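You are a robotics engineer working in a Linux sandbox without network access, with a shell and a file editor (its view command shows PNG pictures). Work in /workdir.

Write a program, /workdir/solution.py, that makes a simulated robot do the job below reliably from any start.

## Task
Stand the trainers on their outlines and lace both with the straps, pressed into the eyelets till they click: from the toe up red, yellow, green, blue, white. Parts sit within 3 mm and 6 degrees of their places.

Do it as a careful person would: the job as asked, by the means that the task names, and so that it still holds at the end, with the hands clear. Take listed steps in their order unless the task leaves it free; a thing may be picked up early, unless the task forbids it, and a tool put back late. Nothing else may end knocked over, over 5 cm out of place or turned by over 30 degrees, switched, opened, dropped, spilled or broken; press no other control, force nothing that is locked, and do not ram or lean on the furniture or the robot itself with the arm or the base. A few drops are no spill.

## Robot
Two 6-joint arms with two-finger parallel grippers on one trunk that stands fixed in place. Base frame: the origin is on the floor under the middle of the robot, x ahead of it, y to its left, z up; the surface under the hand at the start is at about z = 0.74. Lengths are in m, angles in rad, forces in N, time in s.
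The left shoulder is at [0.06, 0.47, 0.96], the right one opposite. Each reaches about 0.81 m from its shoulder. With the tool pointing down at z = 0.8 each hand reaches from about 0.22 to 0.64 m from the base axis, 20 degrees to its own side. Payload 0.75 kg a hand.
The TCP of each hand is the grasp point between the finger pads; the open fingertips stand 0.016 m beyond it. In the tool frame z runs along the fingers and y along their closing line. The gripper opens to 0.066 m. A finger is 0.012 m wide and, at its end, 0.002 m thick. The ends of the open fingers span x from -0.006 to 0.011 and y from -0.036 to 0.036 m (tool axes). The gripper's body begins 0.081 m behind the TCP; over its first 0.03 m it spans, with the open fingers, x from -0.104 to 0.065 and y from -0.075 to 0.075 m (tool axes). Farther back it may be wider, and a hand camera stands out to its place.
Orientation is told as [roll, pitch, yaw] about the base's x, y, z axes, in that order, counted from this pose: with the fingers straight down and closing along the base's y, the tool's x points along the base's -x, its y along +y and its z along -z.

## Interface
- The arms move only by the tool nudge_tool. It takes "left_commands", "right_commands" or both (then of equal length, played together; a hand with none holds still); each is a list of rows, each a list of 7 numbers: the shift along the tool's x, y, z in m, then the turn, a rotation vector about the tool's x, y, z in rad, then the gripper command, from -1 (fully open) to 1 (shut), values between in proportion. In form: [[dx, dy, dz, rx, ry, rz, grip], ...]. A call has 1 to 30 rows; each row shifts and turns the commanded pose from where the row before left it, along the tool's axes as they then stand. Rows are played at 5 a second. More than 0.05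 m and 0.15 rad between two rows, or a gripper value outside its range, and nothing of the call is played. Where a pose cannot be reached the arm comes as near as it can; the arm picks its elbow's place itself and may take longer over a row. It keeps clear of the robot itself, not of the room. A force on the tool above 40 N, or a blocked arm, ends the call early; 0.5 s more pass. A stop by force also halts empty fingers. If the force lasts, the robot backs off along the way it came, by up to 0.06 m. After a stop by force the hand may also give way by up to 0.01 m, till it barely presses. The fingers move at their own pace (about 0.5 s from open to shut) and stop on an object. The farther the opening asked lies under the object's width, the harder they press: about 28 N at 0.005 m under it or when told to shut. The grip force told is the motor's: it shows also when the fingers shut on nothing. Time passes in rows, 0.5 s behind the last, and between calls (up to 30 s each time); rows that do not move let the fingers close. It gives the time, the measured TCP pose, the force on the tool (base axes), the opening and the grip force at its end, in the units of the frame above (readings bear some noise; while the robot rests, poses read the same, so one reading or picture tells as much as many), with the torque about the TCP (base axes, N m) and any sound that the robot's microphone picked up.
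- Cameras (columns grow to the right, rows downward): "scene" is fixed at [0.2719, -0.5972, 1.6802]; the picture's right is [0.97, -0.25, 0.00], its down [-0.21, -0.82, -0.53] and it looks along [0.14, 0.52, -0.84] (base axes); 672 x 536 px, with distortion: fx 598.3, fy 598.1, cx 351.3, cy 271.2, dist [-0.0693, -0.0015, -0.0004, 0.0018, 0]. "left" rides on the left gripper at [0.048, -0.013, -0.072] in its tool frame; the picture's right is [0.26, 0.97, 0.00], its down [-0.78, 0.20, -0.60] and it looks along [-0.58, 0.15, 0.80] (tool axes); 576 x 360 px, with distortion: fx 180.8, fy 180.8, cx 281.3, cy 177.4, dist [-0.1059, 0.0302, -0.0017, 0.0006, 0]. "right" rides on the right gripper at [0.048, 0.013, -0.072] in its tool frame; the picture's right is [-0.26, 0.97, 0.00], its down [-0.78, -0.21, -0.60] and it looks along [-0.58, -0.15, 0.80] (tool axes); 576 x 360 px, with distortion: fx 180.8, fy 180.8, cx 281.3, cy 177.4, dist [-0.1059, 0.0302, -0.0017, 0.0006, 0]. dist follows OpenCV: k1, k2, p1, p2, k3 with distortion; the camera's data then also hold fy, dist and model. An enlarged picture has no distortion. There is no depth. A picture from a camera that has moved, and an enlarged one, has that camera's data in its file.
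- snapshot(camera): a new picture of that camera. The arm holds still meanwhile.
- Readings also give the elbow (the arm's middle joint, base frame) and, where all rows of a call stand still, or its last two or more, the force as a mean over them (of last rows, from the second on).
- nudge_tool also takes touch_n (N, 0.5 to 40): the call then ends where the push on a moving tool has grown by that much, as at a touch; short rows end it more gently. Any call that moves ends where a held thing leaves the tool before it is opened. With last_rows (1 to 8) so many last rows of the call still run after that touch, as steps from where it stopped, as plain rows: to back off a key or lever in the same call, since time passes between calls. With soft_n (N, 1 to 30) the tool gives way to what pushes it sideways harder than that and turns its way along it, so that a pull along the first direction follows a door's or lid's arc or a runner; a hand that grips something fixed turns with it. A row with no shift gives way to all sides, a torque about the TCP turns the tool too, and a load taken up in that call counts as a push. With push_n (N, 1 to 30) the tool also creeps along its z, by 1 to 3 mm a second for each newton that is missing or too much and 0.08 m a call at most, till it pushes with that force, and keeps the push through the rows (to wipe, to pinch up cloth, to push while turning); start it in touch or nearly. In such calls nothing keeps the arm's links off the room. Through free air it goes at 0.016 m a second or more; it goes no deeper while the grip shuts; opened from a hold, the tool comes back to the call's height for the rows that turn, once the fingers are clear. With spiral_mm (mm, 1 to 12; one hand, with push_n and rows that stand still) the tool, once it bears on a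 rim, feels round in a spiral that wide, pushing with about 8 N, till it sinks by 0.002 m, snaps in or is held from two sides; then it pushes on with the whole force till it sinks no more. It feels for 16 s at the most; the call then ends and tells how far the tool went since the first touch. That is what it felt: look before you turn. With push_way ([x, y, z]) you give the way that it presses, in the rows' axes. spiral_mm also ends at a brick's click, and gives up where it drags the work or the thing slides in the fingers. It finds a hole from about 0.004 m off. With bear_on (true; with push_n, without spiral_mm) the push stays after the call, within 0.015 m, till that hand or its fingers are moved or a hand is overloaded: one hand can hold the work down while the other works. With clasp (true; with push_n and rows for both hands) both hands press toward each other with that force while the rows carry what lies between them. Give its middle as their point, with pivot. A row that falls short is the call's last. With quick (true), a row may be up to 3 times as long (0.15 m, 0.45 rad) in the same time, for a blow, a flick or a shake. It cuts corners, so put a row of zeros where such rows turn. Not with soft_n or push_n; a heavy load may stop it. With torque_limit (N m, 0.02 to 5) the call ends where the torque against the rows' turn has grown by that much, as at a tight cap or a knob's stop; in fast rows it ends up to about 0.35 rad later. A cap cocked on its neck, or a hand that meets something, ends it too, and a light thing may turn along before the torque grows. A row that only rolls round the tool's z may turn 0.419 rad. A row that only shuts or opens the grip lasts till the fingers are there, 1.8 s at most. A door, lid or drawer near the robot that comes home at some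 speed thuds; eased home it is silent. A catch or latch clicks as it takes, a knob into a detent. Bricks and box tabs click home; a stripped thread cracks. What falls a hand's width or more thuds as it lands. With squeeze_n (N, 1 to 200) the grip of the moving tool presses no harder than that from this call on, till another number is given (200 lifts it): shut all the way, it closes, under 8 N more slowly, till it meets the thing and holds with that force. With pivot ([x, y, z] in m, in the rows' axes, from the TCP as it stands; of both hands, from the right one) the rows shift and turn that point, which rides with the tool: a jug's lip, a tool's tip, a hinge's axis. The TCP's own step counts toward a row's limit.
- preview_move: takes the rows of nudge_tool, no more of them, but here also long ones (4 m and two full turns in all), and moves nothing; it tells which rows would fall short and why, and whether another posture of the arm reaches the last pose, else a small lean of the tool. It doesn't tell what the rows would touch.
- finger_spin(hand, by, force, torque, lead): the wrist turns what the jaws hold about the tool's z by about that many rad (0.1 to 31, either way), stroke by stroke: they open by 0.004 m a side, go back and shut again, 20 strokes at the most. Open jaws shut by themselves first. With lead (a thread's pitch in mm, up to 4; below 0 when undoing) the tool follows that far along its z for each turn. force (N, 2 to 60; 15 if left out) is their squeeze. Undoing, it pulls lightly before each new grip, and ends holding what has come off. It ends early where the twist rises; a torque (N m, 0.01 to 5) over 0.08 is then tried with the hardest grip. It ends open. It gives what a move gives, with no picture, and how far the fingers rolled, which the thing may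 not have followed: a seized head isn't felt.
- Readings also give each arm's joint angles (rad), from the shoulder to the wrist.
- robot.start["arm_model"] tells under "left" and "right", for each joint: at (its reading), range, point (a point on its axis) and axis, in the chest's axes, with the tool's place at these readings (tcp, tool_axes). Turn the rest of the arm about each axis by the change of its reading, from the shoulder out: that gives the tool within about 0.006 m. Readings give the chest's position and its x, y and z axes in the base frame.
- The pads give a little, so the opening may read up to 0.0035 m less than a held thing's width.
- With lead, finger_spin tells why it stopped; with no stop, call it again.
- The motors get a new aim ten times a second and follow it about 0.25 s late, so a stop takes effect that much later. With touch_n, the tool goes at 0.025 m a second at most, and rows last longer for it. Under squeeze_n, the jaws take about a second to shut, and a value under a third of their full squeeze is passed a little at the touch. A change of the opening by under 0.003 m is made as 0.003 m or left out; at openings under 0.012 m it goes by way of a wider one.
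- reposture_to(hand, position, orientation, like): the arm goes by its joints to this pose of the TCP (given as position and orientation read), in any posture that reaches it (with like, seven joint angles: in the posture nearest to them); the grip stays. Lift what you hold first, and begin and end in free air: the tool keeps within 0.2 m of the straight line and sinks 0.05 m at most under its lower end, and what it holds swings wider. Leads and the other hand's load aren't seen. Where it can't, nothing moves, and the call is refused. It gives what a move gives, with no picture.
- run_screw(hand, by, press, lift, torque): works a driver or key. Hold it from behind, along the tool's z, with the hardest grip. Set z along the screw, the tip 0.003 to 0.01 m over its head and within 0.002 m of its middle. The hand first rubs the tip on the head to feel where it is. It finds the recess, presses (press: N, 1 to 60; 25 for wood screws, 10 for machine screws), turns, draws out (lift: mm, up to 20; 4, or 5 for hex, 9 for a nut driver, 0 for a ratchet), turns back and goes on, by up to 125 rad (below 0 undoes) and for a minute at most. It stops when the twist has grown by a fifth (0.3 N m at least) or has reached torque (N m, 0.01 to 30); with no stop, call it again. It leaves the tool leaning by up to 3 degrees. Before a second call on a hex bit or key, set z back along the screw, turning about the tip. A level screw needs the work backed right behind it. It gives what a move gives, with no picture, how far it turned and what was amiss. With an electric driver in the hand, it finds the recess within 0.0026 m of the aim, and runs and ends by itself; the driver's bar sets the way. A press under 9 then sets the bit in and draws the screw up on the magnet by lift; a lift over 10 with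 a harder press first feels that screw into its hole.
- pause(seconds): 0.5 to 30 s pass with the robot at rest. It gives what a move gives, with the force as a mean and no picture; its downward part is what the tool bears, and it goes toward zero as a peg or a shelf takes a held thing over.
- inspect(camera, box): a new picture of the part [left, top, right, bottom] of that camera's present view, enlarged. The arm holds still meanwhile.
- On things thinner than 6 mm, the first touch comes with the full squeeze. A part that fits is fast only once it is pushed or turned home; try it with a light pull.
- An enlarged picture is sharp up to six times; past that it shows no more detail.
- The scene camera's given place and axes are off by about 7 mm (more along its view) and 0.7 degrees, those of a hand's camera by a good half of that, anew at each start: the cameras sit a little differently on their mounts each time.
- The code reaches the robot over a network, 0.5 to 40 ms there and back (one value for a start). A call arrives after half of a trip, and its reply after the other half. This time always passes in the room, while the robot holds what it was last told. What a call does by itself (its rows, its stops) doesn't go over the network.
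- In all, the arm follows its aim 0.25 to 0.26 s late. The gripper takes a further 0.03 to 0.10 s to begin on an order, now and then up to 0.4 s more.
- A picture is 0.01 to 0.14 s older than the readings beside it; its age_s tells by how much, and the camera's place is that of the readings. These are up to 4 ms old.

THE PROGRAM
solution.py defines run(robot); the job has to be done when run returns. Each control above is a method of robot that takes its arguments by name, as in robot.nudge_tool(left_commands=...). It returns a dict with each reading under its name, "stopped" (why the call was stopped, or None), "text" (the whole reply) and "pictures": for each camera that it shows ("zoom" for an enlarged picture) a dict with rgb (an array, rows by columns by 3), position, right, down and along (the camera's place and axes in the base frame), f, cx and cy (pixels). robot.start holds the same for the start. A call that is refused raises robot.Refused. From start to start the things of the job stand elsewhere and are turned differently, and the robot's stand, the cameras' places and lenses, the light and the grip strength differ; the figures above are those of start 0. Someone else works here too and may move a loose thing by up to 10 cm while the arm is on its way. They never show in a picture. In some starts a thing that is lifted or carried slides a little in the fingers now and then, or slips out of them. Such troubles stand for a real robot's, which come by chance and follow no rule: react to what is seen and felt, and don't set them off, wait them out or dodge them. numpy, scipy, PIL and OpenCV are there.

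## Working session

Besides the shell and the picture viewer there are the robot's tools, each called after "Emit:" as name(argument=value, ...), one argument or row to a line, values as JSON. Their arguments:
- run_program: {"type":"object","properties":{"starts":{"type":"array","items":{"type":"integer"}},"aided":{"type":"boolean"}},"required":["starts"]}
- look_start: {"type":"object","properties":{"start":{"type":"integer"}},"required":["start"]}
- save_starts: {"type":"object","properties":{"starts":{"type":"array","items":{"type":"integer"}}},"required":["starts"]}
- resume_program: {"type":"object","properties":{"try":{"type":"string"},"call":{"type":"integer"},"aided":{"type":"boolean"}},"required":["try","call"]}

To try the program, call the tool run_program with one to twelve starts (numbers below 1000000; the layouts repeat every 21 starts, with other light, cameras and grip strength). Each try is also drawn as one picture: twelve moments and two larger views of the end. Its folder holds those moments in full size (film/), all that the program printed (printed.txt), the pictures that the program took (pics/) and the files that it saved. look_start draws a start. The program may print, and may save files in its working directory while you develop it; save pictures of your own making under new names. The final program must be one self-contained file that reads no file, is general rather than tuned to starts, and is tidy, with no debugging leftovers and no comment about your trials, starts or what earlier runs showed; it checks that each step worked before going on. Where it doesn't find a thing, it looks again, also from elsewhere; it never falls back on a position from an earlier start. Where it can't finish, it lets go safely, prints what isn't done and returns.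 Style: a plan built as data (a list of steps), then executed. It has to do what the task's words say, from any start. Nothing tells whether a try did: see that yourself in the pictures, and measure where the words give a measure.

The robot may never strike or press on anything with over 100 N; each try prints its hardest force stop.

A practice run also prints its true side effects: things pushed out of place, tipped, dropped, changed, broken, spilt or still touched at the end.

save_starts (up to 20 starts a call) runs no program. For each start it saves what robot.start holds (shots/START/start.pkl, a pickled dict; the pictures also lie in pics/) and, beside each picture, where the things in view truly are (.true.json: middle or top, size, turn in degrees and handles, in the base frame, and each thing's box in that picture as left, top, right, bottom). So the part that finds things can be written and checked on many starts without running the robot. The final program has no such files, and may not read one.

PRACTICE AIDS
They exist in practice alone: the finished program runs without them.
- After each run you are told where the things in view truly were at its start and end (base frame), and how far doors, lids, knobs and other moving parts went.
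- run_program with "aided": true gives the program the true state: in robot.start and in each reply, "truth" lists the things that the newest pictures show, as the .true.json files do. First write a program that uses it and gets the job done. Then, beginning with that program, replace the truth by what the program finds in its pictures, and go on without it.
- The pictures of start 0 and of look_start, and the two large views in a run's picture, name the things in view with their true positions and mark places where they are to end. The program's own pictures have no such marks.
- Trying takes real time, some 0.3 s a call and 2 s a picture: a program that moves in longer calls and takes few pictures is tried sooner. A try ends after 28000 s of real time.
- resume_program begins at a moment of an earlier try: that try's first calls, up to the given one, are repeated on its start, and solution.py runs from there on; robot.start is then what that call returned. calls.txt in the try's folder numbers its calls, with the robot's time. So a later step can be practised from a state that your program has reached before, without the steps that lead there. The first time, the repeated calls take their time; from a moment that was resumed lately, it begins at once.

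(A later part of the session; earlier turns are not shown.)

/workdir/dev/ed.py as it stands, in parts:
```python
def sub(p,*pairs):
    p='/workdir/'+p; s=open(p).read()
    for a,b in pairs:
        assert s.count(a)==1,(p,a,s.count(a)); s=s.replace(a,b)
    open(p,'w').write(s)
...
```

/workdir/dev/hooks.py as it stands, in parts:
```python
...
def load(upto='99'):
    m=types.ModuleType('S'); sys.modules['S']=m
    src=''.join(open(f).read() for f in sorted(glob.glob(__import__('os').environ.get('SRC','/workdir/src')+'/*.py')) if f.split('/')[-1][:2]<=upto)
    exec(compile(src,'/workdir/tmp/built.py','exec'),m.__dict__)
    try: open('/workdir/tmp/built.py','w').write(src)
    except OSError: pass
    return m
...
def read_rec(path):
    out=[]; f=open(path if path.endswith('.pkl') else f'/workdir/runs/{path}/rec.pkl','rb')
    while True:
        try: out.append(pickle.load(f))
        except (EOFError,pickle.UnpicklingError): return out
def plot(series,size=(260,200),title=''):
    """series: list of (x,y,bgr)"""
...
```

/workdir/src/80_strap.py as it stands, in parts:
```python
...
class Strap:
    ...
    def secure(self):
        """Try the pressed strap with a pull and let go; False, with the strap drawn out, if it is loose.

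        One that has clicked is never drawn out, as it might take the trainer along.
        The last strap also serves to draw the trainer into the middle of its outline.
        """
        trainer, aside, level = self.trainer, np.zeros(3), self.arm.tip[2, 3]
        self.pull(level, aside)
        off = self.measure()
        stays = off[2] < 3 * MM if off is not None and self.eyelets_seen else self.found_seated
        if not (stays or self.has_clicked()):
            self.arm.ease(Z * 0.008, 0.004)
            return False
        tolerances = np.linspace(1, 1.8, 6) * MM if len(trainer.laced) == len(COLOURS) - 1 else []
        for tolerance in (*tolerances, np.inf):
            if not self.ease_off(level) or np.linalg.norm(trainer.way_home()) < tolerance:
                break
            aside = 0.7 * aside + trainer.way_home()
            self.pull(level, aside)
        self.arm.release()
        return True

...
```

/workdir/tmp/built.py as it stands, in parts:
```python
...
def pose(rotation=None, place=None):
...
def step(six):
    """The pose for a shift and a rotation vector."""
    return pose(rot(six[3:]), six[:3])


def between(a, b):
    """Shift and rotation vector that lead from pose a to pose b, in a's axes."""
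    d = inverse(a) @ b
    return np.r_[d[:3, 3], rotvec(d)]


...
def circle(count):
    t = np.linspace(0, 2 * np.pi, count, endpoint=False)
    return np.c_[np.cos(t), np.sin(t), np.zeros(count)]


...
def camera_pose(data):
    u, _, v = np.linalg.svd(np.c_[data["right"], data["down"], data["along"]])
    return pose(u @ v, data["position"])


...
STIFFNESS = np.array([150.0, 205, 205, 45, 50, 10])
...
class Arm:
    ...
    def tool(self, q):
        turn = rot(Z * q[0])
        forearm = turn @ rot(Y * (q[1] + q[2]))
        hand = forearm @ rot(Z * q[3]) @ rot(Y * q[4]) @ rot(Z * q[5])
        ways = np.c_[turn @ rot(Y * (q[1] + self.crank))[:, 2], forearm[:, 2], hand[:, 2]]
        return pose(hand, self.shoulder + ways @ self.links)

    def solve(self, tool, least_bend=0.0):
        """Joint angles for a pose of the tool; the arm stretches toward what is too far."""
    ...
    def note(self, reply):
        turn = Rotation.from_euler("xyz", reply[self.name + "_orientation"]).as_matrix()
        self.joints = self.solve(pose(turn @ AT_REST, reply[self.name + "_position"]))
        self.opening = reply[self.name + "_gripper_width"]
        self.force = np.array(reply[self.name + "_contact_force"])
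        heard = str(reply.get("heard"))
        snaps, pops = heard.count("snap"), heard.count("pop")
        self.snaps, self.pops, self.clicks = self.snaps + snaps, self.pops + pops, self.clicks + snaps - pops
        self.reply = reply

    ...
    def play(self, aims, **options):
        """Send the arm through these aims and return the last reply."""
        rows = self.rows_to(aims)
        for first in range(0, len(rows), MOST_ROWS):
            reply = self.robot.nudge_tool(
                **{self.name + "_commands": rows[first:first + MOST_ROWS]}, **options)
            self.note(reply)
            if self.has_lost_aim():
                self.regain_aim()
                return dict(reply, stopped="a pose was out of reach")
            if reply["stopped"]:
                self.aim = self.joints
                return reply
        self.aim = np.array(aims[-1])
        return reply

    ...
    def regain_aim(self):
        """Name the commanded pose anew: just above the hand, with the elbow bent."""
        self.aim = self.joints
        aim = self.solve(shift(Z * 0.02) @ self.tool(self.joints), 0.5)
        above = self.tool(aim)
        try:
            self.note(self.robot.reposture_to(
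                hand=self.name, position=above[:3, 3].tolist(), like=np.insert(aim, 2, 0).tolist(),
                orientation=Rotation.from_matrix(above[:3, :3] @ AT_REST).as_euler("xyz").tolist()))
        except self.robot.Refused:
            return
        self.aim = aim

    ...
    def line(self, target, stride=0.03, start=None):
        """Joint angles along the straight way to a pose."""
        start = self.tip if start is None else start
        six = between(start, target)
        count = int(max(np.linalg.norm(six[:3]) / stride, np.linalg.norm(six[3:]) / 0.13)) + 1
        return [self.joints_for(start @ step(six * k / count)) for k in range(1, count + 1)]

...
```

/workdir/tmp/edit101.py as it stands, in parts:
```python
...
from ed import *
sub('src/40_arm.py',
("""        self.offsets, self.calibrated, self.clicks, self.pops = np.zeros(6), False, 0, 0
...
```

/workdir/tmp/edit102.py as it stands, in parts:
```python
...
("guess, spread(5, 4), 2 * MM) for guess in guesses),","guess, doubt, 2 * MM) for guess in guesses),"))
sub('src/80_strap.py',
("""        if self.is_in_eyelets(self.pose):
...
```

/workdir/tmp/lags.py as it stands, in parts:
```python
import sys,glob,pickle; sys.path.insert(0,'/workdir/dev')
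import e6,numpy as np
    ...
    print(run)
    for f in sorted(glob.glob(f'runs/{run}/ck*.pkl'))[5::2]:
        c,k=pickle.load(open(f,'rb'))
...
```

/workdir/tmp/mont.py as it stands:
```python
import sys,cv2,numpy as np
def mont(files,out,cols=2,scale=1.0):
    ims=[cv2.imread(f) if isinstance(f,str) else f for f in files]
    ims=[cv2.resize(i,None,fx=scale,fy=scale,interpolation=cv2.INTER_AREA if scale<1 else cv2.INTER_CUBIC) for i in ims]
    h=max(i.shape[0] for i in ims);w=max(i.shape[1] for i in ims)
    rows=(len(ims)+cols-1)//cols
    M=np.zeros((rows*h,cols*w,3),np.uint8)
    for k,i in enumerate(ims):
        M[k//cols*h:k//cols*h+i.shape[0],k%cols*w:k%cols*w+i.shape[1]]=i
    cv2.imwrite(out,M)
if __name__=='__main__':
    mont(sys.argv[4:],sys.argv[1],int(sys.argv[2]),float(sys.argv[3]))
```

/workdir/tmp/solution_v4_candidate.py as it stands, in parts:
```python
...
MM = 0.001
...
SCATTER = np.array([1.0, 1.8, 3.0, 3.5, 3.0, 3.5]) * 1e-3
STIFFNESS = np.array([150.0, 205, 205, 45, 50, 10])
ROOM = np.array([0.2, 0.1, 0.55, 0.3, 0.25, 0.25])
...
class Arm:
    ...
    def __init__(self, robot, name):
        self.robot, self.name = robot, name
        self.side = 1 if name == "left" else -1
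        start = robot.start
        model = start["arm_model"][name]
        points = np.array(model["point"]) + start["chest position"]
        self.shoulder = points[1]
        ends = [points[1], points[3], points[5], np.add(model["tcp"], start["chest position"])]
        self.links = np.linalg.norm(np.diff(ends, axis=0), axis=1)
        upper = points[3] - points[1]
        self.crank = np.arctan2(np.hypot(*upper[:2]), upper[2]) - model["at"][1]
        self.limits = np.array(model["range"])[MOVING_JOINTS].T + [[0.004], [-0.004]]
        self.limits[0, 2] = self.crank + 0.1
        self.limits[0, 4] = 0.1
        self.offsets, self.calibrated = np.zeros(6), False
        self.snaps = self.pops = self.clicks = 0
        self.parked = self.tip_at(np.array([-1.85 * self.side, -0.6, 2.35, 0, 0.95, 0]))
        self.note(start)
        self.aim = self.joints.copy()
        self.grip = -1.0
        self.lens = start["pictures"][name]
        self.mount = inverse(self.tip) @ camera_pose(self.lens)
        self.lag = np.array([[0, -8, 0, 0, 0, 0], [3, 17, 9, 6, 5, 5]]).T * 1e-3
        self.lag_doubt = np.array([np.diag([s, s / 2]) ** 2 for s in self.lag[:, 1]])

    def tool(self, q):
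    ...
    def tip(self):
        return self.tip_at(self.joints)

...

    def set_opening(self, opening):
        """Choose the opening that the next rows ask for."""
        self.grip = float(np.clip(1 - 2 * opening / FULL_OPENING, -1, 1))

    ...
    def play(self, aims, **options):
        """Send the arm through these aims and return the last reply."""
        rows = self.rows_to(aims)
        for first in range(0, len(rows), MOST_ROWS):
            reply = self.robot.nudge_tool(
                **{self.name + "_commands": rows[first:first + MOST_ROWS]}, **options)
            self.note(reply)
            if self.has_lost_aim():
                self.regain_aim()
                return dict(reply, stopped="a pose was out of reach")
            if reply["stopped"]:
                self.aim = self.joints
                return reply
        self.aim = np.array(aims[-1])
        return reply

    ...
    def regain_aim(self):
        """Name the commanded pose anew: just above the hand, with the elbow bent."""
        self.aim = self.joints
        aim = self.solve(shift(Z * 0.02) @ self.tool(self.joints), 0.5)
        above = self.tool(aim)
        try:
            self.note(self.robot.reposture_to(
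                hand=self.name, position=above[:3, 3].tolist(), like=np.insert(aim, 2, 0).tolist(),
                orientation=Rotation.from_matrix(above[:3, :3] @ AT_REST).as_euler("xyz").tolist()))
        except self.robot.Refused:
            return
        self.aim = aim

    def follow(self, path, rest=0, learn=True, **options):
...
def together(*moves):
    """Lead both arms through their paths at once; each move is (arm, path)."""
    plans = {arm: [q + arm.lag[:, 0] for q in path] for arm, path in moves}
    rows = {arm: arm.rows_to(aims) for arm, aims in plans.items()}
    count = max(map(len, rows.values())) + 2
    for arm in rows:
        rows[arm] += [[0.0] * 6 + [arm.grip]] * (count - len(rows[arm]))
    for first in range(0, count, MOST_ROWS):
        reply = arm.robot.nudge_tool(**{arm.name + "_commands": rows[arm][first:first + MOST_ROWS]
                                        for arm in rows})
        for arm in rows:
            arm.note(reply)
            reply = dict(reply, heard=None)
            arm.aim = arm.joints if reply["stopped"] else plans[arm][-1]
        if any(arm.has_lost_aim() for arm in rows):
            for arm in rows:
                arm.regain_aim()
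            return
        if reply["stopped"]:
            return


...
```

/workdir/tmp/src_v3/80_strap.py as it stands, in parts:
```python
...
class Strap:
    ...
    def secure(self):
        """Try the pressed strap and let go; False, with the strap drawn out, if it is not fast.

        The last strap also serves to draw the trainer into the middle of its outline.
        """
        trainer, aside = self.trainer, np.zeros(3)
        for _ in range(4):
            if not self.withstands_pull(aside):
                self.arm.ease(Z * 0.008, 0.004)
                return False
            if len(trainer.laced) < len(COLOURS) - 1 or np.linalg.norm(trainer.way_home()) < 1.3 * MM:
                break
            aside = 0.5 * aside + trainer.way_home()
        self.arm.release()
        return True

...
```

```bash
cd /workdir; cat > tmp/torq.py <<'EOF'
import sys,glob,pickle; sys.path.insert(0,'/workdir/dev')
from hooks import *
S=load()
import numpy as np
def series(run,name):
    R=read_rec(f'runs/{run}/rec.pkl')
    c,k=pickle.load(open(sorted(glob.glob(f'runs/{run}/ck*.pkl'))[0],'rb')); arm=c.arms[name]
    out=[]; T=None
    for e in R:
        nm,kw,r=e[:3]
        if name+'_position' not in r: continue
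        arm.note(dict(r,heard=None)); q=arm.joints.copy()
        if T is None: T=arm.tool(q)
        if nm=='reposture_to' and kw['hand']==name:
            T=S.pose(S.Rotation.from_euler('xyz',kw['orientation']).as_matrix()@S.AT_REST,kw['position'])
        if nm!='nudge_tool' or name+'_commands' not in kw: continue
        for row in kw[name+'_commands']: T=T@S.step(np.array(row[:6]))
        if r['stopped']: T=arm.tool(q)
        aim=arm.solve(T); here=arm.tool(q)
        J=np.array([np.r_[here[:3,:3]@(d:=S.between(here,arm.tool(q+dq)))[:3],here[:3,:3]@d[3:]] for dq in np.eye(6)*1e-5])/1e-5
        tau=-J@np.r_[r[name+'_contact_force'],r[name+'_moment']]
        out.append((r['t'],bool(r['stopped']),aim-q,tau,q))
    return out
if __name__=='__main__':
    import matplotlib; matplotlib.use('Agg'); import matplotlib.pyplot as plt
    runs=[('102_start230','right'),('102_start231','left'),('102_start228','left')]
    fig,ax=plt.subplots(3,3,figsize=(18,10))
    for i,(run,name) in enumerate(runs):
        o=series(run,name); t=np.array([x[0] for x in o]); d=np.array([x[2] for x in o]); tau=np.array([x[3] for x in o]); st=np.array([x[1] for x in o])
        for k,j in enumerate((1,2,4)):
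            ax[i,k].plot(t,1e3*d[:,j],'.',ms=2,c='0.6'); ax[i,k].plot(t,1e3*(d[:,j]-tau[:,j]/S.STIFFNESS[j]),'.',ms=4,c='b'); [ax[i,k].axvline(x,c='r',lw=.5) for x in t[st]]; ax[i,k].set_ylim(-80,80); ax[i,k].set_title(f'{run} {name} j{j}')
    plt.tight_layout(); plt.savefig('tmp/torq.png',dpi=70)
EOF
python3 tmp/torq.py
```

```text
Traceback (most recent call last):
  File "/workdir/tmp/torq.py", line 25, in <module>
    import matplotlib; matplotlib.use('Agg'); import matplotlib.pyplot as plt
    ^^^^^^^^^^^^^^^^^
ModuleNotFoundError: No module named 'matplotlib'
```

```bash
cd /workdir; python3 - <<'EOF'
s=open('tmp/torq.py').read(); s=s[:s.index("if __name__")]+'''
def plot(runs,js=(1,2,4),out='tmp/torq.png',series=series):
    W,H=520,260; im=np.full((H*len(runs),W*len(js),3),255,np.uint8)
    for i,(run,name) in enumerate(runs):
        o=series(run,name); t=np.array([x[0] for x in o]); d=np.array([x[2] for x in o]); tau=np.array([x[3] for x in o]); st=np.array([x[1] for x in o])
        for k,j in enumerate(js):
            P=lambda x,y:(int(k*W+x/t.max()*(W-10)),int(i*H+H/2-np.clip(y,-80,80)/80*H/2))
            for y in range(-80,81,20): cv2.line(im,P(0,y),P(t.max(),y),(220,220,220) if y else (120,120,120))
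            for x in t[st]: cv2.line(im,P(x,-80),P(x,80),(0,0,255))
            for x,a,b in zip(t,1e3*d[:,j],1e3*(d[:,j]-tau[:,j]/S.STIFFNESS[j])): cv2.circle(im,P(x,a),1,(170,170,170),-1); cv2.circle(im,P(x,b),1,(255,0,0),-1)
            cv2.putText(im,f'{run} {name} j{j}',(k*W+5,i*H+15),0,.5,0)
    cv2.imwrite(out,im)
if __name__=='__main__': plot([('102_start230','right'),('102_start231','left'),('102_start228','left')])
'''
open('tmp/torq.py','w').write(s)
EOF
python3 tmp/torq.py
```

```text
(no output)
```

View /workdir/tmp/torq.png

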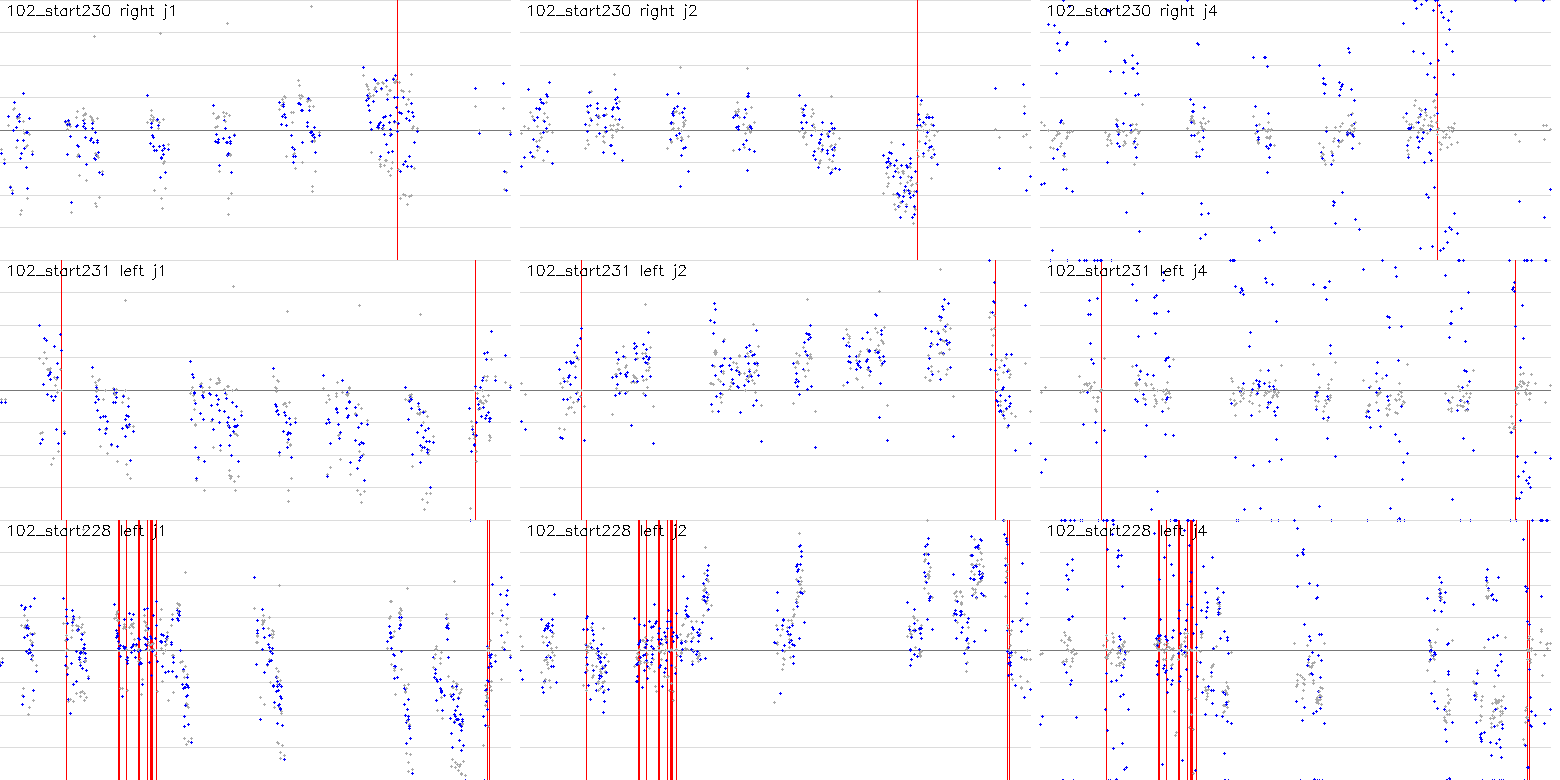

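```bash
cd /workdir; cat > tmp/torq2.py <<'EOF'
import sys; sys.path.insert(0,'/workdir/tmp')
from torq import *
from multiprocessing import Pool
def one(a):
    try: o=series(*a)
    except Exception as e: return []
    d=np.array([x[2] for x in o]); st=np.array([x[1] for x in o]); out=[]
    mid=lambda x:np.percentile(x,[15,85],axis=0).mean(0)
    for i in np.flatnonzero(st):
        if i>60 and i+26<len(o) and not st[i-40:i].any() and not st[i+1:i+26].any(): out.append((mid(d[i-25:i]),mid(d[i+1:i+26])))
    return out
runs=[(r.split('/')[-1],n) for r in sorted(glob.glob('runs/10[0-2]_*')) for n in ('left','right')]
with Pool(8) as p: A=np.array([x for o in p.map(one,runs) for x in o])*1e3
print(len(A)); b,a=A[:,0],A[:,1]
print('before mean',b.mean(0).round(1),'sd',b.std(0).round(1)); print('after  mean',a.mean(0).round(1),'sd',a.std(0).round(1))
print('rms after-before',np.sqrt(((a-b)**2).mean(0)).round(1),'max',abs(a-b).max(0).round()); print('max after-mean',abs(a-a.mean(0)).max(0).round())
print('slope',[round(np.polyfit(b[:,j],a[:,j],1)[0],2) for j in range(6)])
EOF
time python3 tmp/torq2.py
```

```text
17
before mean [ 0.3 -7.1  2.5  5.5 -3.  -3.3] sd [2.7 6.3 5.5 6.9 4.2 6.7]
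after  mean [-0.2 -4.7 -1.2  2.5 -1.2 -1.8] sd [2.  4.2 5.1 8.6 2.6 6.1]
rms after-before [ 3.1  8.4  7.1 12.   5.   8.1] max [ 7. 19. 19. 21. 10. 18.]
max after-mean [ 4.  9. 12. 19.  5. 14.]
slope [np.float64(0.13), np.float64(-0.11), np.float64(0.31), np.float64(-0.14), np.float64(0.06), np.float64(0.21)]
real	0m9.716s
user	0m14.549s
sys	0m2.800s
```

```bash
cd /workdir; grep -av '^\s*$' runs/102_start230/printed.txt | awk '/checkpoint 17 /{p=1} p' | grep -av "way_home" | cut -c1-200 | head -48
```

```text
== checkpoint 17 call 734 t 779.0 lace right white
789s is_seated red False [ 0.  -4.  -9.7] [-6.3 -0.8 -0.2] sup 0.64/118
789s is_seated yellow True [-0.  -1.  -0.2] [-6.7 -0.7 -0.5] sup 0.73/143
789s is_seated green True [ 0.  -1.  -0.2] [-7.3 -0.7 -0.6] sup 0.85/178
789s is_seated blue True [ 0.  -1.  -0.2] [-7.8 -0.6 -0.1] sup 0.98/207
789s is_seated white True [-0.  -1.  -0.2] [-8.4 -0.6  0.1] sup 0.95/206
789s missing left ['red'] clicks [5, 5]
CEN l LOOK ['red'] est [-0.3  2.7] true [7.  2.7 9. ] t6
== checkpoint 18 call 743 t 790.5 centre left
800s is_seated red True [ 0.  -1.  -0.2] [-0.2 -0.5 -0.1] sup 0.97/188
800s is_seated yellow True [ 0.  -1.  -0.2] [-0.6 -0.5  0.1] sup 0.97/198
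800s is_seated green True [ 0.  -1.  -0.2] [-0.7 -0.5  0.2] sup 0.94/198
800s is_seated blue True [ 0.  -1.  -0.2] [-0.4 -0.4  0.5] sup 0.96/202
800s is_seated white True [ 0.  -1.  -0.2] [ 0.  -0.4 -0.2] sup 0.84/180
800s missing right [] clicks [5, 5]
CEN r LOOK [] est [-1.5 -0.3] true [-2.  -0.3  0. ] t0
802s is_seated white True [ 0.  -1.  -0.2] [ 0.7 -0.5 -0.1] sup 0.81/173
   grasp L-ends slant54 lean0 flip1 askew0 trouble 0.00 kerb -99.0 jams 0
804s track True sup 0.61/152 [  5.4   1.5 -39.8] [-0.4  0.1  0.2]
806s track True sup 0.58/143 [ -5.   -0.5 -25.1] [ 0.1 -0.6 -0.7]
806s track True sup 0.61/149 [ -2.6  -0.7 -14.2] [ 0.1  0.  -0.6]
808s track True sup 0.72/180 [-1.5  0.4 -9.2] [-0.  -0.2 -0. ]
810s pinch True w14.9
812s press None [-2.4 -3.   0.7] [ 0.2 -0.2 -0.2] F[-16.3  22.6  -1. ]
813s ease 3 -> 2.4
814s ease 6 -> 4.7
814s measure [-0.1 -0.9 -0.4] [-1.7 -0.   0.3] shoe [ 0.8 -0.5  5.9] [ 0.3 -0.3  1. ] hold True w14.9 sup 0.72/209 [-0.  -0.  -0.3] [-2.8  0.2 -0.5]
816s ease -8 -> 7.3
816s measure [-0.  -0.9 -0.5] [-2.9 -0.1 -0.1] shoe [ 2.5 -1.7 -1.2] [-0.1 -0.2  1. ] hold True w14.9 sup 0.73/213 [-0.1 -0.  -0.3] [-3.7  0.5 -1. ]
816s ease_off True w14.9
CEN r True est [ 1.5 -1.5] seen true [ 0.  -1.3  0. ] t0
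818s ease 8 -> 0.9
819s ease -2 -> 0.5
819s measure [ 0.1 -0.9 -0.4] [-2.5  0.4 -0.4] shoe [ 0.   0.1 -1.3] [ 0.2 -0.1  0.9] hold True w14.9 sup 0.71/206 [-0.2 -0.  -0.5] [-3.1  1.2 -1.4]
819s ease_off True w14.9
CEN r True est [-0.9 -0.2] seen true [-2.   0.7  0. ] t0
822s secure True w23.9
822s thread True [ 3.4 18.6 12.5] [-2.2 -0.1  0.2] F[ 17.  -19.2  -4.9]
824s is_seated red True [ 0.  -1.  -0.2] [-0.2 -0.  -0.4] sup 0.97/185
824s is_seated yellow True [ 0.  -1.  -0.2] [-0.4 -0.1 -0.1] sup 0.99/200
824s is_seated green True [ 0.  -1.  -0.2] [-0.9 -0.2  0.1] sup 0.96/198
824s is_seated blue True [ 0.  -1.  -0.2] [-0.6 -0.1  0.4] sup 0.93/196
824s is_seated white True [ 0.  -1.  -0.2] [-0.7 -0.1 -0.3] sup 0.91/193
824s missing right [] clicks [5, 5]
CEN r LOOK [] est [-1.2  0.8] true [-2.   0.7  0. ] t0
== checkpoint 19 call 787 t 826.2 centre right
835s is_seated red True [ 0.  -1.  -0.2] [-8.  -3.5  0.5] sup 0.75/140
835s is_seated yellow True [-0.  -1.  -0.2] [-6.9 -0.7 -0.5] sup 0.73/149
```

```bash
cd /workdir; for s in 205 222 227 228 229 231 232 233 234; do echo "== $s"; grep -av '^\s*$' runs/102_start$s/printed.txt | awk '/checkpoint 17 /{p=1} p' | grep -a "track\|pinch\|secure\|lift" | awk '{printf "%s ", ($2=="track"? $5 : $2"="$3)} END{print ""}' | cut -c1-200; done; grep -av '^\s*$' runs/102_start228/printed.txt | awk '/checkpoint 18 /{p=1} p' | grep -av "way_home" | cut -c1-170 | head -60
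```

```text
== 205
0.92/219 0.75/185 0.78/192 pinch=True secure=True 0.70/171 0.67/166 0.68/168 pinch=True secure=True 
== 222
0.52/121 0.52/127 0.45/111 pinch=False 0.86/210 0.82/159 0.76/108 pinch=True secure=True 0.53/121 0.57/140 0.50/125 0.43/105 pinch=False 0.75/163 0.75/162 0.81/137 0.75/98 pinch=True secure=True 
== 227
0.62/151 0.69/169 0.47/108 pinch=False 0.89/218 0.90/218 0.75/141 pinch=True secure=True 0.78/189 0.84/203 0.76/185 0.74/185 pinch=True secure=True 
== 228
0.61/144 0.56/136 0.61/149 0.62/152 pinch=True secure=True 0.62/153 0.64/159 0.66/164 pinch=True secure=True 
== 229
0.75/185 0.79/186 0.76/180 0.70/171 pinch=False 0.88/213 0.89/214 0.90/175 pinch=True secure=True 0.46/105 pinch=False 0.82/197 0.91/220 0.76/152 0.76/129 pinch=True secure=True 0.94/225 0.92/213 0.78
== 231
0.46/103 pinch=False 0.90/220 0.88/214 0.87/162 0.85/140 pinch=True secure=True 0.83/200 0.74/180 0.69/170 pinch=True secure=True 
== 232
0.71/168 0.84/210 0.65/158 0.64/156 pinch=True secure=True 0.59/144 0.64/158 0.66/166 0.65/159 pinch=True secure=True 
== 233
0.73/177 0.63/155 0.63/154 pinch=True secure=True 0.91/221 0.70/172 0.73/182 0.74/181 pinch=True secure=True 
== 234
0.63/149 0.66/160 0.67/162 pinch=True secure=True 0.66/158 0.62/154 0.68/170 pinch=True secure=True 
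== checkpoint 18 call 1194 t 1299.3 centre left
1308s is_seated red True [ 0.  -1.  -0.2] [ 0.2 -0.3  1.2] sup 0.94/179
1308s is_seated yellow True [-0.  -1.  -0.2] [-0.1 -0.2  0.9] sup 0.97/192
1308s is_seated green True [ 0.  -1.  -0.2] [-0.6 -0.3  0.4] sup 0.95/193
1308s is_seated blue True [ 0.  -1.  -0.2] [-0.4 -0.3  0.9] sup 0.95/194
1308s is_seated white True [-0.  -1.  -0.2] [-0.5 -0.1  0.5] sup 0.90/187
1308s missing right [] clicks [5, 5]
CEN r LOOK [] est [-0.3  0.4] true [-1.  -0.3  0. ] t0
1310s is_seated white True [ 0.  -1.  -0.2] [-0.9 -0.3  0.7] sup 0.93/198
   grasp L-ends slant54 lean0 flip1 askew0 trouble 0.00 kerb -99.0 jams 0
1313s track True sup 0.62/153 [  0.6   5.  -47.9] [0.3 0.4 0.3]
1314s track True sup 0.64/159 [ -0.6   1.9 -24.6] [0.3 0.3 0.2]
1315s track True sup 0.66/164 [ -0.3  -1.4 -14. ] [0.4 0.3 0.5]
1317s pinch True w14.9
1319s note left  stopped in row 3 (left hand): the force on the tool passed its limit at 40 N (the readings F [-7.4 11.   0.5]
1319s press None [-2.7  2.9 -2.4] [ 0.8  1.1 -1.1] F[ 16.9 -20.5  -5.4]
1320s ease 3 -> 5.8
1320s measure [-3.2  6.8  3.4] [ 1.4  2.6 -2.1] BLIND [ 1.8  0.1 -1.9] [-0.1 -0.5  0.5] hold True w15.1 sup 0.33/95 [0. 0. 0.] [0. 0. 0.]
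1322s ease -7 -> 3.4
1322s measure [-3.3  7.7 -0. ] [ 1.2  4.2 -3.3] BLIND [ 1.8  0.1 -1.9] [-0.1 -0.5  0.5] hold True w14.9 sup 0.30/84 [0. 0. 0.] [0. 0. 0.]
1322s ease_off True w14.9
CEN r True est [-8.5 -3. ] blind true [-3.  -2.3  2. ] t2
1325s note left  stopped in row 4 (left hand): the held thing left the tool; the commanded pose is now the  F [ 2.  -1.2  0.5]
1327s ease -23 -> 21.5
1327s measure None
1327s ease_off False w0.0
CEN r False est [-8.5 -3. ] blind true [-3.  -2.3  2. ] t2
1330s secure True w21.1
1330s thread True [ 0.5 47.8 27. ] [ 4.7 13.7 -9.1] F[ 12.8 -16.   -6.1]
1333s is_seated red False [-0.8 -8.3  2.1] [-0.6 -0.5 -1. ] sup 0.47/87
1333s is_seated yellow False [  1.5 -10.2  -0.2] [-0.4 -0.1 -0.1] sup 0.96/184
1333s is_seated green False [  1.4 -10.4  -0.2] [-0.7 -0.2 -0.7] sup 0.94/184
1333s is_seated blue False [  1.1 -10.9  -0.6] [-0.3 -0.1 -0.1] sup 0.94/184
1333s is_seated white False [  1.  -10.8  -0.6] [-0.1 -0.2 -0.4] sup 0.89/178
1333s missing right ['red', 'yellow', 'green', 'blue', 'white'] clicks [5, 5]
CEN r LOOK ['red', 'yellow', 'green', 'blue', 'white'] est [-8.5 -3. ] true [ 0.  -2.3  0. ] t0
== checkpoint 19 call 1234 t 1334.3 centre right
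1343s is_seated red True [ 0.  -1.  -0.2] [ 0.4 -0.  -1.4] sup 0.66/130
1343s is_seated yellow True [ 0.  -1.  -0.2] [-0.1 -0.1 -1.7] sup 0.82/165
1343s is_seated green True [ 0.  -1.  -0.2] [-0.8 -0.1 -1.3] sup 0.97/201
1343s is_seated blue True [-0.  -1.  -0.2] [-1.  -1.  -0.7] sup 0.95/184
1343s is_seated white True [ 0.  -1.  -0.2] [-1.7 -1.1  0.6] sup 0.92/182
1343s missing left [] clicks [5, 5]
CEN l LOOK [] est [-3.3  0.1] true [-1.   0.7  0. ] t0
== checkpoint 20 call 1243 t 1345.1 inspect left
1354s is_seated red False [-1.  -8.5  1.8] [-0.8 -1.1 -1. ] sup 0.50/93
1354s is_seated yellow False [ 1.5 -9.9 -0.6] [-0.5 -0.2 -0. ] sup 0.97/187
1354s is_seated green False [  1.4 -10.1  -0.8] [-0.5 -0.2 -0.6] sup 0.94/184
1354s is_seated blue False [  1.2 -10.6  -1.2] [ 0.1 -0.2 -0.1] sup 0.94/184
1354s is_seated white False [  1.  -10.4  -1.2] [ 2.4 -0.2 -0.3] sup 0.82/167
1354s missing right ['red', 'yellow', 'green', 'blue', 'white'] clicks [5, 5]
CEN r LOOK ['red', 'yellow', 'green', 'blue', 'white'] est [-8.5 -3. ] true [ 0.  -2.3  0. ] t0
1356s is_seated red False [-3.3 -8.3  3.1] [-0.7 -0.9 -2.2] sup 0.36/66
1356s is_seated yellow False [ 1.6 -9.9 -1.7] [-0.3 -0.3 -0.1] sup 0.97/184
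1356s is_seated green False [  1.4 -10.1  -2.1] [-0.5 -0.3 -0.7] sup 0.97/188
1356s is_seated blue False [  1.3 -10.5  -2.6] [-0.2 -0.3 -0.1] sup 0.95/186
1356s is_seated white False [  1.1 -10.3  -2.6] [-0.5 -0.3 -0.4] sup 0.93/187
1356s missing right ['red', 'yellow', 'green', 'blue', 'white'] clicks [5, 5]
CEN r LOOK ['red', 'yellow', 'green', 'blue', 'white'] est [-8.5 -3. ] true [ 0.  -2.3  0. ] t0
1370s find [ 1.7 -4.  -1.8] [-1.2 -0.4 -0.6]
```

```bash
cd /workdir; cat > tmp/regrip.py <<'EOF'
import re,glob,sys,numpy as np
for run in sys.argv[1:]:
  rows=[]
  for f in sorted(glob.glob(f'runs/{run}_*/printed.txt')):
    L=[l for l in open(f,errors='ignore') if l.strip()]
    k=[i for i,l in enumerate(L) if 'checkpoint 17 ' in l]
    if not k: continue
    for i in range(k[0],len(L)):
        if ' pinch True' in L[i]:
            for l in L[i+1:i+9]:
                m=re.search(r'hold True w\S+ sup (\S+)/\d+ \[(.*?)\] \[(.*?)\]',l)
                if m: rows.append((f[9:17],re.search(r'sup (\S+)/',L[i-1] if 'sup' in L[i-1] else L[i-2])[1],float(m[1]),np.array(m[2].split(),float),np.array(m[3].split(),float))); break
  print(run,len(rows)); A=np.array([np.r_[r[2],r[3],r[4]] for r in rows]); print(' mean',A.mean(0).round(2),'\n sd',A.std(0).round(2))
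  if run=='102': [print(*r) for r in rows]
EOF
python3 tmp/regrip.py 099 100 102; ls runs/102_start228/o*white_track* | tail -3;  ls runs/102_start228/o*white_hold* | tail -2
```

```text
099 26
 mean [ 0.73 -0.03  0.13  0.17 -3.98  0.12  0.1 ] 
 sd [0.14 0.25 1.4  0.94 6.67 0.57 0.47]
100 17
 mean [ 0.7  -0.02 -0.38  0.55 -5.39 -0.08  0.17] 
 sd [0.16 0.29 1.24 0.73 6.16 0.37 0.35]
102 20
 mean [ 0.66  0.13 -0.89  0.43 -2.56 -0.88  0.5 ] 
 sd [0.13 0.34 1.39 0.96 2.08 3.58 1.83]
start205 0.78 0.63 [ 0.1 -0.  -0.1] [-4.8 -0.1 -0.3]
start205 0.68 0.68 [ 0.1  0.3 -0.1] [-2.9  0.3 -0.1]
start222 0.76 0.99 [ 0.2 -1.5  0.6] [ 0.6 -0.2  0.6]
start222 0.75 0.72 [-0.1 -2.   0.6] [-0.8 -0.1  0. ]
start227 0.75 0.7 [-0.  -2.1  1. ] [ 0.2  0.4 -0.2]
start227 0.74 0.71 [ 0.1  0.1 -0.3] [-3.  -0.1 -0.1]
start228 0.62 0.62 [ 0.3  0.7 -0.3] [-4.4 -1.4  1. ]
start228 0.66 0.33 [0. 0. 0.] [0. 0. 0.]
start229 0.90 0.79 [-0.  -2.9  2.1] [-0.9  0.  -0.4]
start229 0.76 0.68 [ 1.3 -4.1 -1.5] [ -1.4 -16.4   8.2]
start229 0.81 0.69 [-0.1 -2.8  1.6] [-1.1  0.2 -0.2]
start230 0.72 0.72 [-0.  -0.  -0.3] [-2.8  0.2 -0.5]
start231 0.85 0.76 [-0.1 -1.6  0.7] [-0.4  0.3 -0.3]
start231 0.69 0.67 [ 0.2  1.2 -0.2] [-4.1 -0.8  0.2]
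start232 0.64 0.6 [-0.4 -1.3  0.7] [-2.9 -0.1 -0. ]
start232 0.65 0.52 [ 0.3 -0.2  1.2] [-2.6  0.4  1.5]
start233 0.63 0.58 [ 0.1  0.4 -0.3] [-6.2 -0.5  0.2]
start233 0.74 0.68 [ 0.1 -1.5  0.7] [-3.2  0.1 -0.2]
start234 0.67 0.63 [-0.1  0.7 -0.3] [-7.4 -0.   0.6]
start234 0.68 0.5 [ 0.7 -1.2  2.8] [-3.   0.2  0. ]
runs/102_start228/o458_1313s_white_track62.jpg
runs/102_start228/o459_1314s_white_track64.jpg
runs/102_start228/o460_1315s_white_track66.jpg
runs/102_start228/o461_1320s_white_hold33.jpg
runs/102_start228/o464_1322s_white_hold30.jpg
```

```bash
cd /workdir; cat > tmp/edit103.py <<'EOF'
import sys; sys.path.insert(0,'/workdir/dev')
from ed import *
sub('src/40_arm.py',
("STIFFNESS = np.array","SAG = np.array([0, -7, 0, 0, 0, 0]) * 1e-3\nFRICTION = np.array([3, 17, 9, 6, 5, 5]) * 1e-3\nSTIFFNESS = np.array"),
("""        self.lag = np.array([[0, -8, 0, 0, 0, 0], [3, 17, 9, 6, 5, 5]]).T * 1e-3
        self.lag_doubt = np.array([np.diag([s, s / 2]) ** 2 for s in self.lag[:, 1]])
""","""        self.lag = np.c_[SAG, FRICTION]
        self.lag_doubt = np.array([np.diag([s, s / 2]) ** 2 for s in FRICTION])
"""),
("""    def set_opening(self, opening):
""","""    def reset_aim(self, aim):
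        \"\"\"Note that the commanded pose was set anew; that ends its drift, which had been learned as sag.\"\"\"
        self.aim, self.lag[:, 0] = aim, SAG

    def set_opening(self, opening):
"""),
("""            if reply["stopped"]:
                self.aim = self.joints
                return reply
""","""            if reply["stopped"]:
                self.reset_aim(self.joints)
                return reply
"""),
("""        except self.robot.Refused:
            return
        self.aim = aim
""","""        except self.robot.Refused:
            return
        self.reset_aim(aim)
"""),
("""            arm.aim = arm.joints if reply["stopped"] else plans[arm][-1]
""","""            arm.aim = plans[arm][-1]
            if reply["stopped"]:
                arm.reset_aim(arm.joints)
"""))
sub('src/80_strap.py',
("""        trainer, aside, level = self.trainer, np.zeros(3), self.arm.tip[2, 3]
""","""        trainer, aside = self.trainer, np.zeros(3)
        level = min(self.arm.tip[2, 3], (self.seat @ self.held)[2, 3] + 2 * MM)
"""))
EOF
python3 tmp/edit103.py; python3 tmp/build.py; cp solution.py tmp/solution_v4_candidate.py; cp tmp/solution_v3.py solution.py; grep -n "SAG\|FRICTION\|\.lag\b" src/*.py | cut -c1-150; python3 - <<'EOF'
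import sys,glob; sys.path.insert(0,'/workdir/dev')
from hooks import *
import re,collections
C=collections.Counter()
for f in sorted(glob.glob('/workdir/runs/102_*/rec.pkl'))[:6]:
    for e in read_rec(f):
        s=e[2].get('stopped')
        if s: C[e[0]+' '+re.sub(r'\d+|left hand|right hand','',s)+' both'*(len([k for k in e[1] if 'commands' in k])>1)]+=1
for k,v in C.items(): print(v,k)
EOF
```

```text
maybe unused: []
lines 2230 long []
io: ['print(', 'print(', 'print(']
src/40_arm.py:6:SAG = np.array([0, -7, 0, 0, 0, 0]) * 1e-3
src/40_arm.py:7:FRICTION = np.array([3, 17, 9, 6, 5, 5]) * 1e-3
src/40_arm.py:43:        self.lag = np.c_[SAG, FRICTION]
src/40_arm.py:44:        self.lag_doubt = np.array([np.diag([s, s / 2]) ** 2 for s in FRICTION])
src/40_arm.py:96:        self.aim, self.lag[:, 0] = aim, SAG
src/40_arm.py:156:            aims.append(np.clip(q + self.lag[:, 0] + way * self.lag[:, 1], *self.limits))
src/40_arm.py:166:            size = self.lag[j, 1]
src/40_arm.py:174:                self.lag[j] += gain * (trail - h @ self.lag[j])
src/40_arm.py:176:                self.lag[j, 1] = np.clip(self.lag[j, 1], 1.5e-3, 0.03)
src/40_arm.py:253:        self.play([self.joints + self.lag[:, 0]])
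src/40_arm.py:358:    plans = {arm: [q + arm.lag[:, 0] for q in path] for arm, path in moves}
src/70_trainer.py:197:            lag = self.arm.lag.copy()
src/70_trainer.py:200:            self.arm.lag = lag
38 nudge_tool stopped in row  (): the force on the tool passed its limit at  N (the readings are from after the stop); the commanded pose is now the measured one
7 nudge_tool stopped in row  (): the held thing left the tool; the commanded pose is now the measured one
2 pause stopped (): the force on the tool passed its limit at  N (the readings are from after the stop); the commanded pose is now the measured one
```

```bash
cd /workdir; python3 - <<'EOF'
s=open('tmp/torq.py').read()
s=s.replace("""        if nm!='nudge_tool' or name+'_commands' not in kw: continue
""","""        if nm!='nudge_tool' or name+'_commands' not in kw:
            if r.get('stopped'): T=arm.tool(q)
            continue
""").replace("('102_start228','left')])","('102_start228','left'),('102_start228','right')])").replace("cv2.circle(im,P(x,a),1,(170,170,170),-1); cv2.circle(im,P(x,b),1,(255,0,0),-1)","cv2.circle(im,P(x,a),1,(255,0,0),-1)").replace("W,H=520,260","W,H=420,200")
open('tmp/torq3.py','w').write(s)
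EOF
python3 tmp/torq3.py
```

```text
(no output)
```

View /workdir/tmp/torq.png

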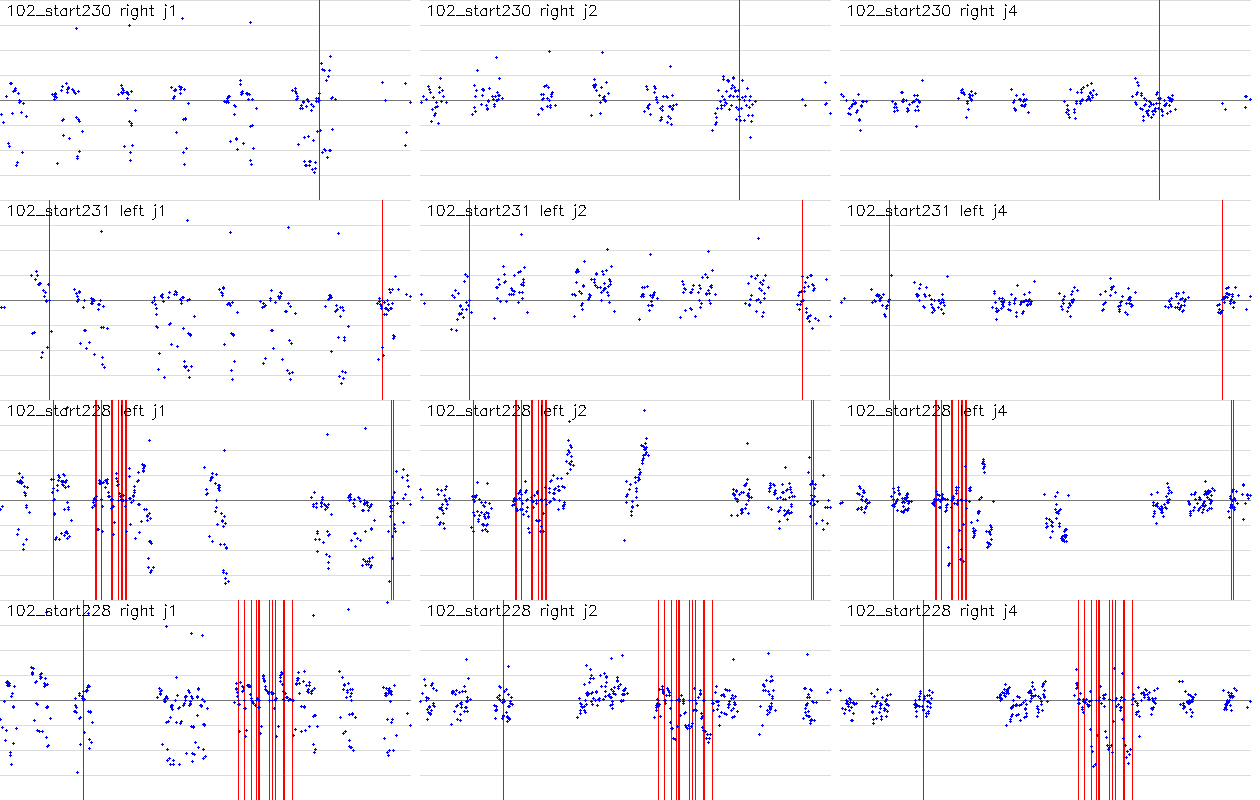

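```bash
cd /workdir; python3 - <<'EOF'
import sys; sys.path.insert(0,'/workdir/tmp')
from torq3 import *
o=series('102_start228','left'); last=max(x[0] for x in o if x[1] and x[0]<700)
for x in o:
    if last-8<x[0]<last+45: print(x[0],x[1],(x[2]*1e3).round(),x[4].round(2))
for e in read_rec('runs/102_start228/rec.pkl'):
    r=e[2]
    if last-3<r.get('t',0)<last+12 and e[0]!='inspect': print(e[0],r['t'],r['text'][:150].replace('\n',' | '))
EOF
```

```text
420.6 False [-11.  -5.  10. -13.  27. -12.] [-0.38  0.86  1.25 -0.07  1.4   1.51]
422.7 True [ 0. -0.  0.  0.  0.  0.] [-0.39  0.87  1.23 -0.07  1.5   1.55]
424.3 True [ 0.  0.  0. -0.  0.  0.] [-0.39  0.87  1.21 -0.07  1.52  1.57]
426.0 False [  0. -26.  -4.  -4.  -7.  15.] [-0.39  0.8   1.19 -0.07  1.61  1.55]
434.4 False [  6.  19.  10. -74.  -1.  88.] [-0.54  0.51  1.95 -0.84  0.35 -0.11]
436.4 False [  7.  25.   6. -61.   9.  83.] [-0.54  0.57  1.95 -0.97  0.31  0.02]
437.2 False [  1.   1.  -2. -44.   8.  64.] [-0.54  0.56  1.96 -0.93  0.3  -0.03]
438.1 False [  2.   1.  -1. -49.   8.  64.] [-0.54  0.56  1.95 -0.93  0.3  -0.03]
439.6 False [ 10. -19.  15. -85.  10.  97.] [-0.53  0.49  1.99 -0.78  0.33 -0.19]
443.4 False [  1.  -2.  16. -13. -18.  30.] [-0.66  0.47  1.35  0.04  1.28  0.04]
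447.9 False [  7.  -0.  19. -27. -25.  38.] [-0.84  0.51  1.78  0.37  0.68 -1.22]
448.9 False [  7.   3.   1. -29. -23.  42.] [-0.82  0.56  1.77  0.37  0.64 -1.2 ]
450.0 False [  4.   4.   5. -20. -30.  31.] [-0.81  0.59  1.75  0.37  0.63 -1.19]
451.1 False [ -1.   6.   5. -20. -25.  30.] [-0.81  0.6   1.75  0.38  0.61 -1.2 ]
452.5 False [  4.  11.   0. -22. -27.  31.] [-0.81  0.63  1.75  0.39  0.59 -1.2 ]
453.5 False [  1.   7.   8. -16. -29.  25.] [-0.8   0.63  1.74  0.38  0.59 -1.2 ]
455.0 False [  1. -31.   9. -18. -24.  24.] [-0.8   0.57  1.73  0.34  0.68 -1.15]
463.3 False [  7.  15.  17. -17. -17.  36.] [-0.6   0.31  1.71 -0.21  1.21  2.32]
464.8 False [  5.  15.  10. -20. -11.  38.] [-0.6   0.55  1.81 -0.25  0.88  2.4 ]
466.6 False [  6.  22.  -7. -17.  -9.  38.] [-0.6   0.6   1.8  -0.24  0.84  2.41]
467.4 False [  1.  -4.   7. -19. -10.  32.] [-0.6   0.6   1.8  -0.25  0.84  2.41]
468.1 False [  2.  -4.   8. -20.  -9.  33.] [-0.6   0.6   1.8  -0.24  0.84  2.41]
nudge_tool 422.7 t: 422.7 | left_position: [0.4618, 0.2896, 0.7797] | left_orientation: [-0.452, -0.052, -1.903] | left_contact_force: [-8.0, 1.2, -10.1] | left_moment: [-0.13
nudge_tool 424.3 t: 424.3 | left_position: [0.4619, 0.2892, 0.7839] | left_orientation: [-0.463, -0.063, -1.93] | left_contact_force: [-1.9, 0.0, -5.8] | left_moment: [-0.03, 
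nudge_tool 426.0 t: 426.0 | left_position: [0.4631, 0.2892, 0.8243] | left_orientation: [-0.467, -0.052, -1.915] | left_contact_force: [-3.7, 1.0, -8.4] | left_moment: [-0.18,
nudge_tool 434.4 t: 434.4 | left_position: [0.4378, 0.1841, 0.7856] | left_orientation: [-0.504, -0.082, 0.338] | left_contact_force: [3.5, -2.1, 4.8] | left_moment: [-0.03, 0
```

```bash
cd /workdir; cat > tmp/torq4.py <<'EOF'
import sys; sys.path.insert(0,'/workdir/tmp')
from torq3 import *
from multiprocessing import Pool
def one(a):
    try:
        o=series(*a); first=min(e[2]['t'] for e in read_rec(f'runs/{a[0]}/rec.pkl') if e[2].get('stopped'))
    except Exception as e: return None
    t=np.array([x[0] for x in o]); d=np.array([x[2] for x in o]); st=np.array([x[1] for x in o]); q=np.array([x[4] for x in o]); dq=np.r_[q[:1]*0,np.diff(q,axis=0)]
    res=[]
    for sel in (t<first,t>first):
        out=[]
        for j in range(6):
            up=sel&~st&(dq[:,j]>.008)&(dq[:,j]<.12); dn=sel&~st&(dq[:,j]<-.008)&(dq[:,j]>-.12)
            out.append((np.median(d[up,j])+np.median(d[dn,j]))/2 if min(up.sum(),dn.sum())>7 else np.nan)
        res.append(out)
    return res
runs=[(r.split('/')[-1],n) for r in sorted(glob.glob('runs/10[0-2]_*')) for n in ('left','right')]
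with Pool(8) as p: A=np.array([o for o in p.map(one,runs) if o])*1e3
for k,n in enumerate(('before first stop','after')): print(n,(~np.isnan(A[:,k])).sum(0),'mean',np.nanmean(A[:,k],0).round(1),'sd',np.nanstd(A[:,k],0).round(1),'min',np.nanmin(A[:,k],0).round(),'max',np.nanmax(A[:,k],0).round())
EOF
time python3 tmp/torq4.py
```

```text
before first stop [24 32 32 31 31 31] mean [  0.1 -11.2   2.    2.2  -2.   -0.7] sd [1.1 3.2 2.8 5.5 1.8 3.4] min [ -2. -16.  -3. -10.  -5.  -8.] max [ 2. -5.  8. 13.  2.  6.]
after [20 25 26 29 26 29] mean [ -0.  -14.5  -0.9  -1.7  -0.6   1.1] sd [ 2.1  5.   4.9 11.   2.   4.8] min [ -4. -22. -15. -20.  -7.  -5.] max [ 4. -5.  8. 17.  2. 10.]
real	0m12.240s
user	0m18.569s
sys	0m3.577s
```

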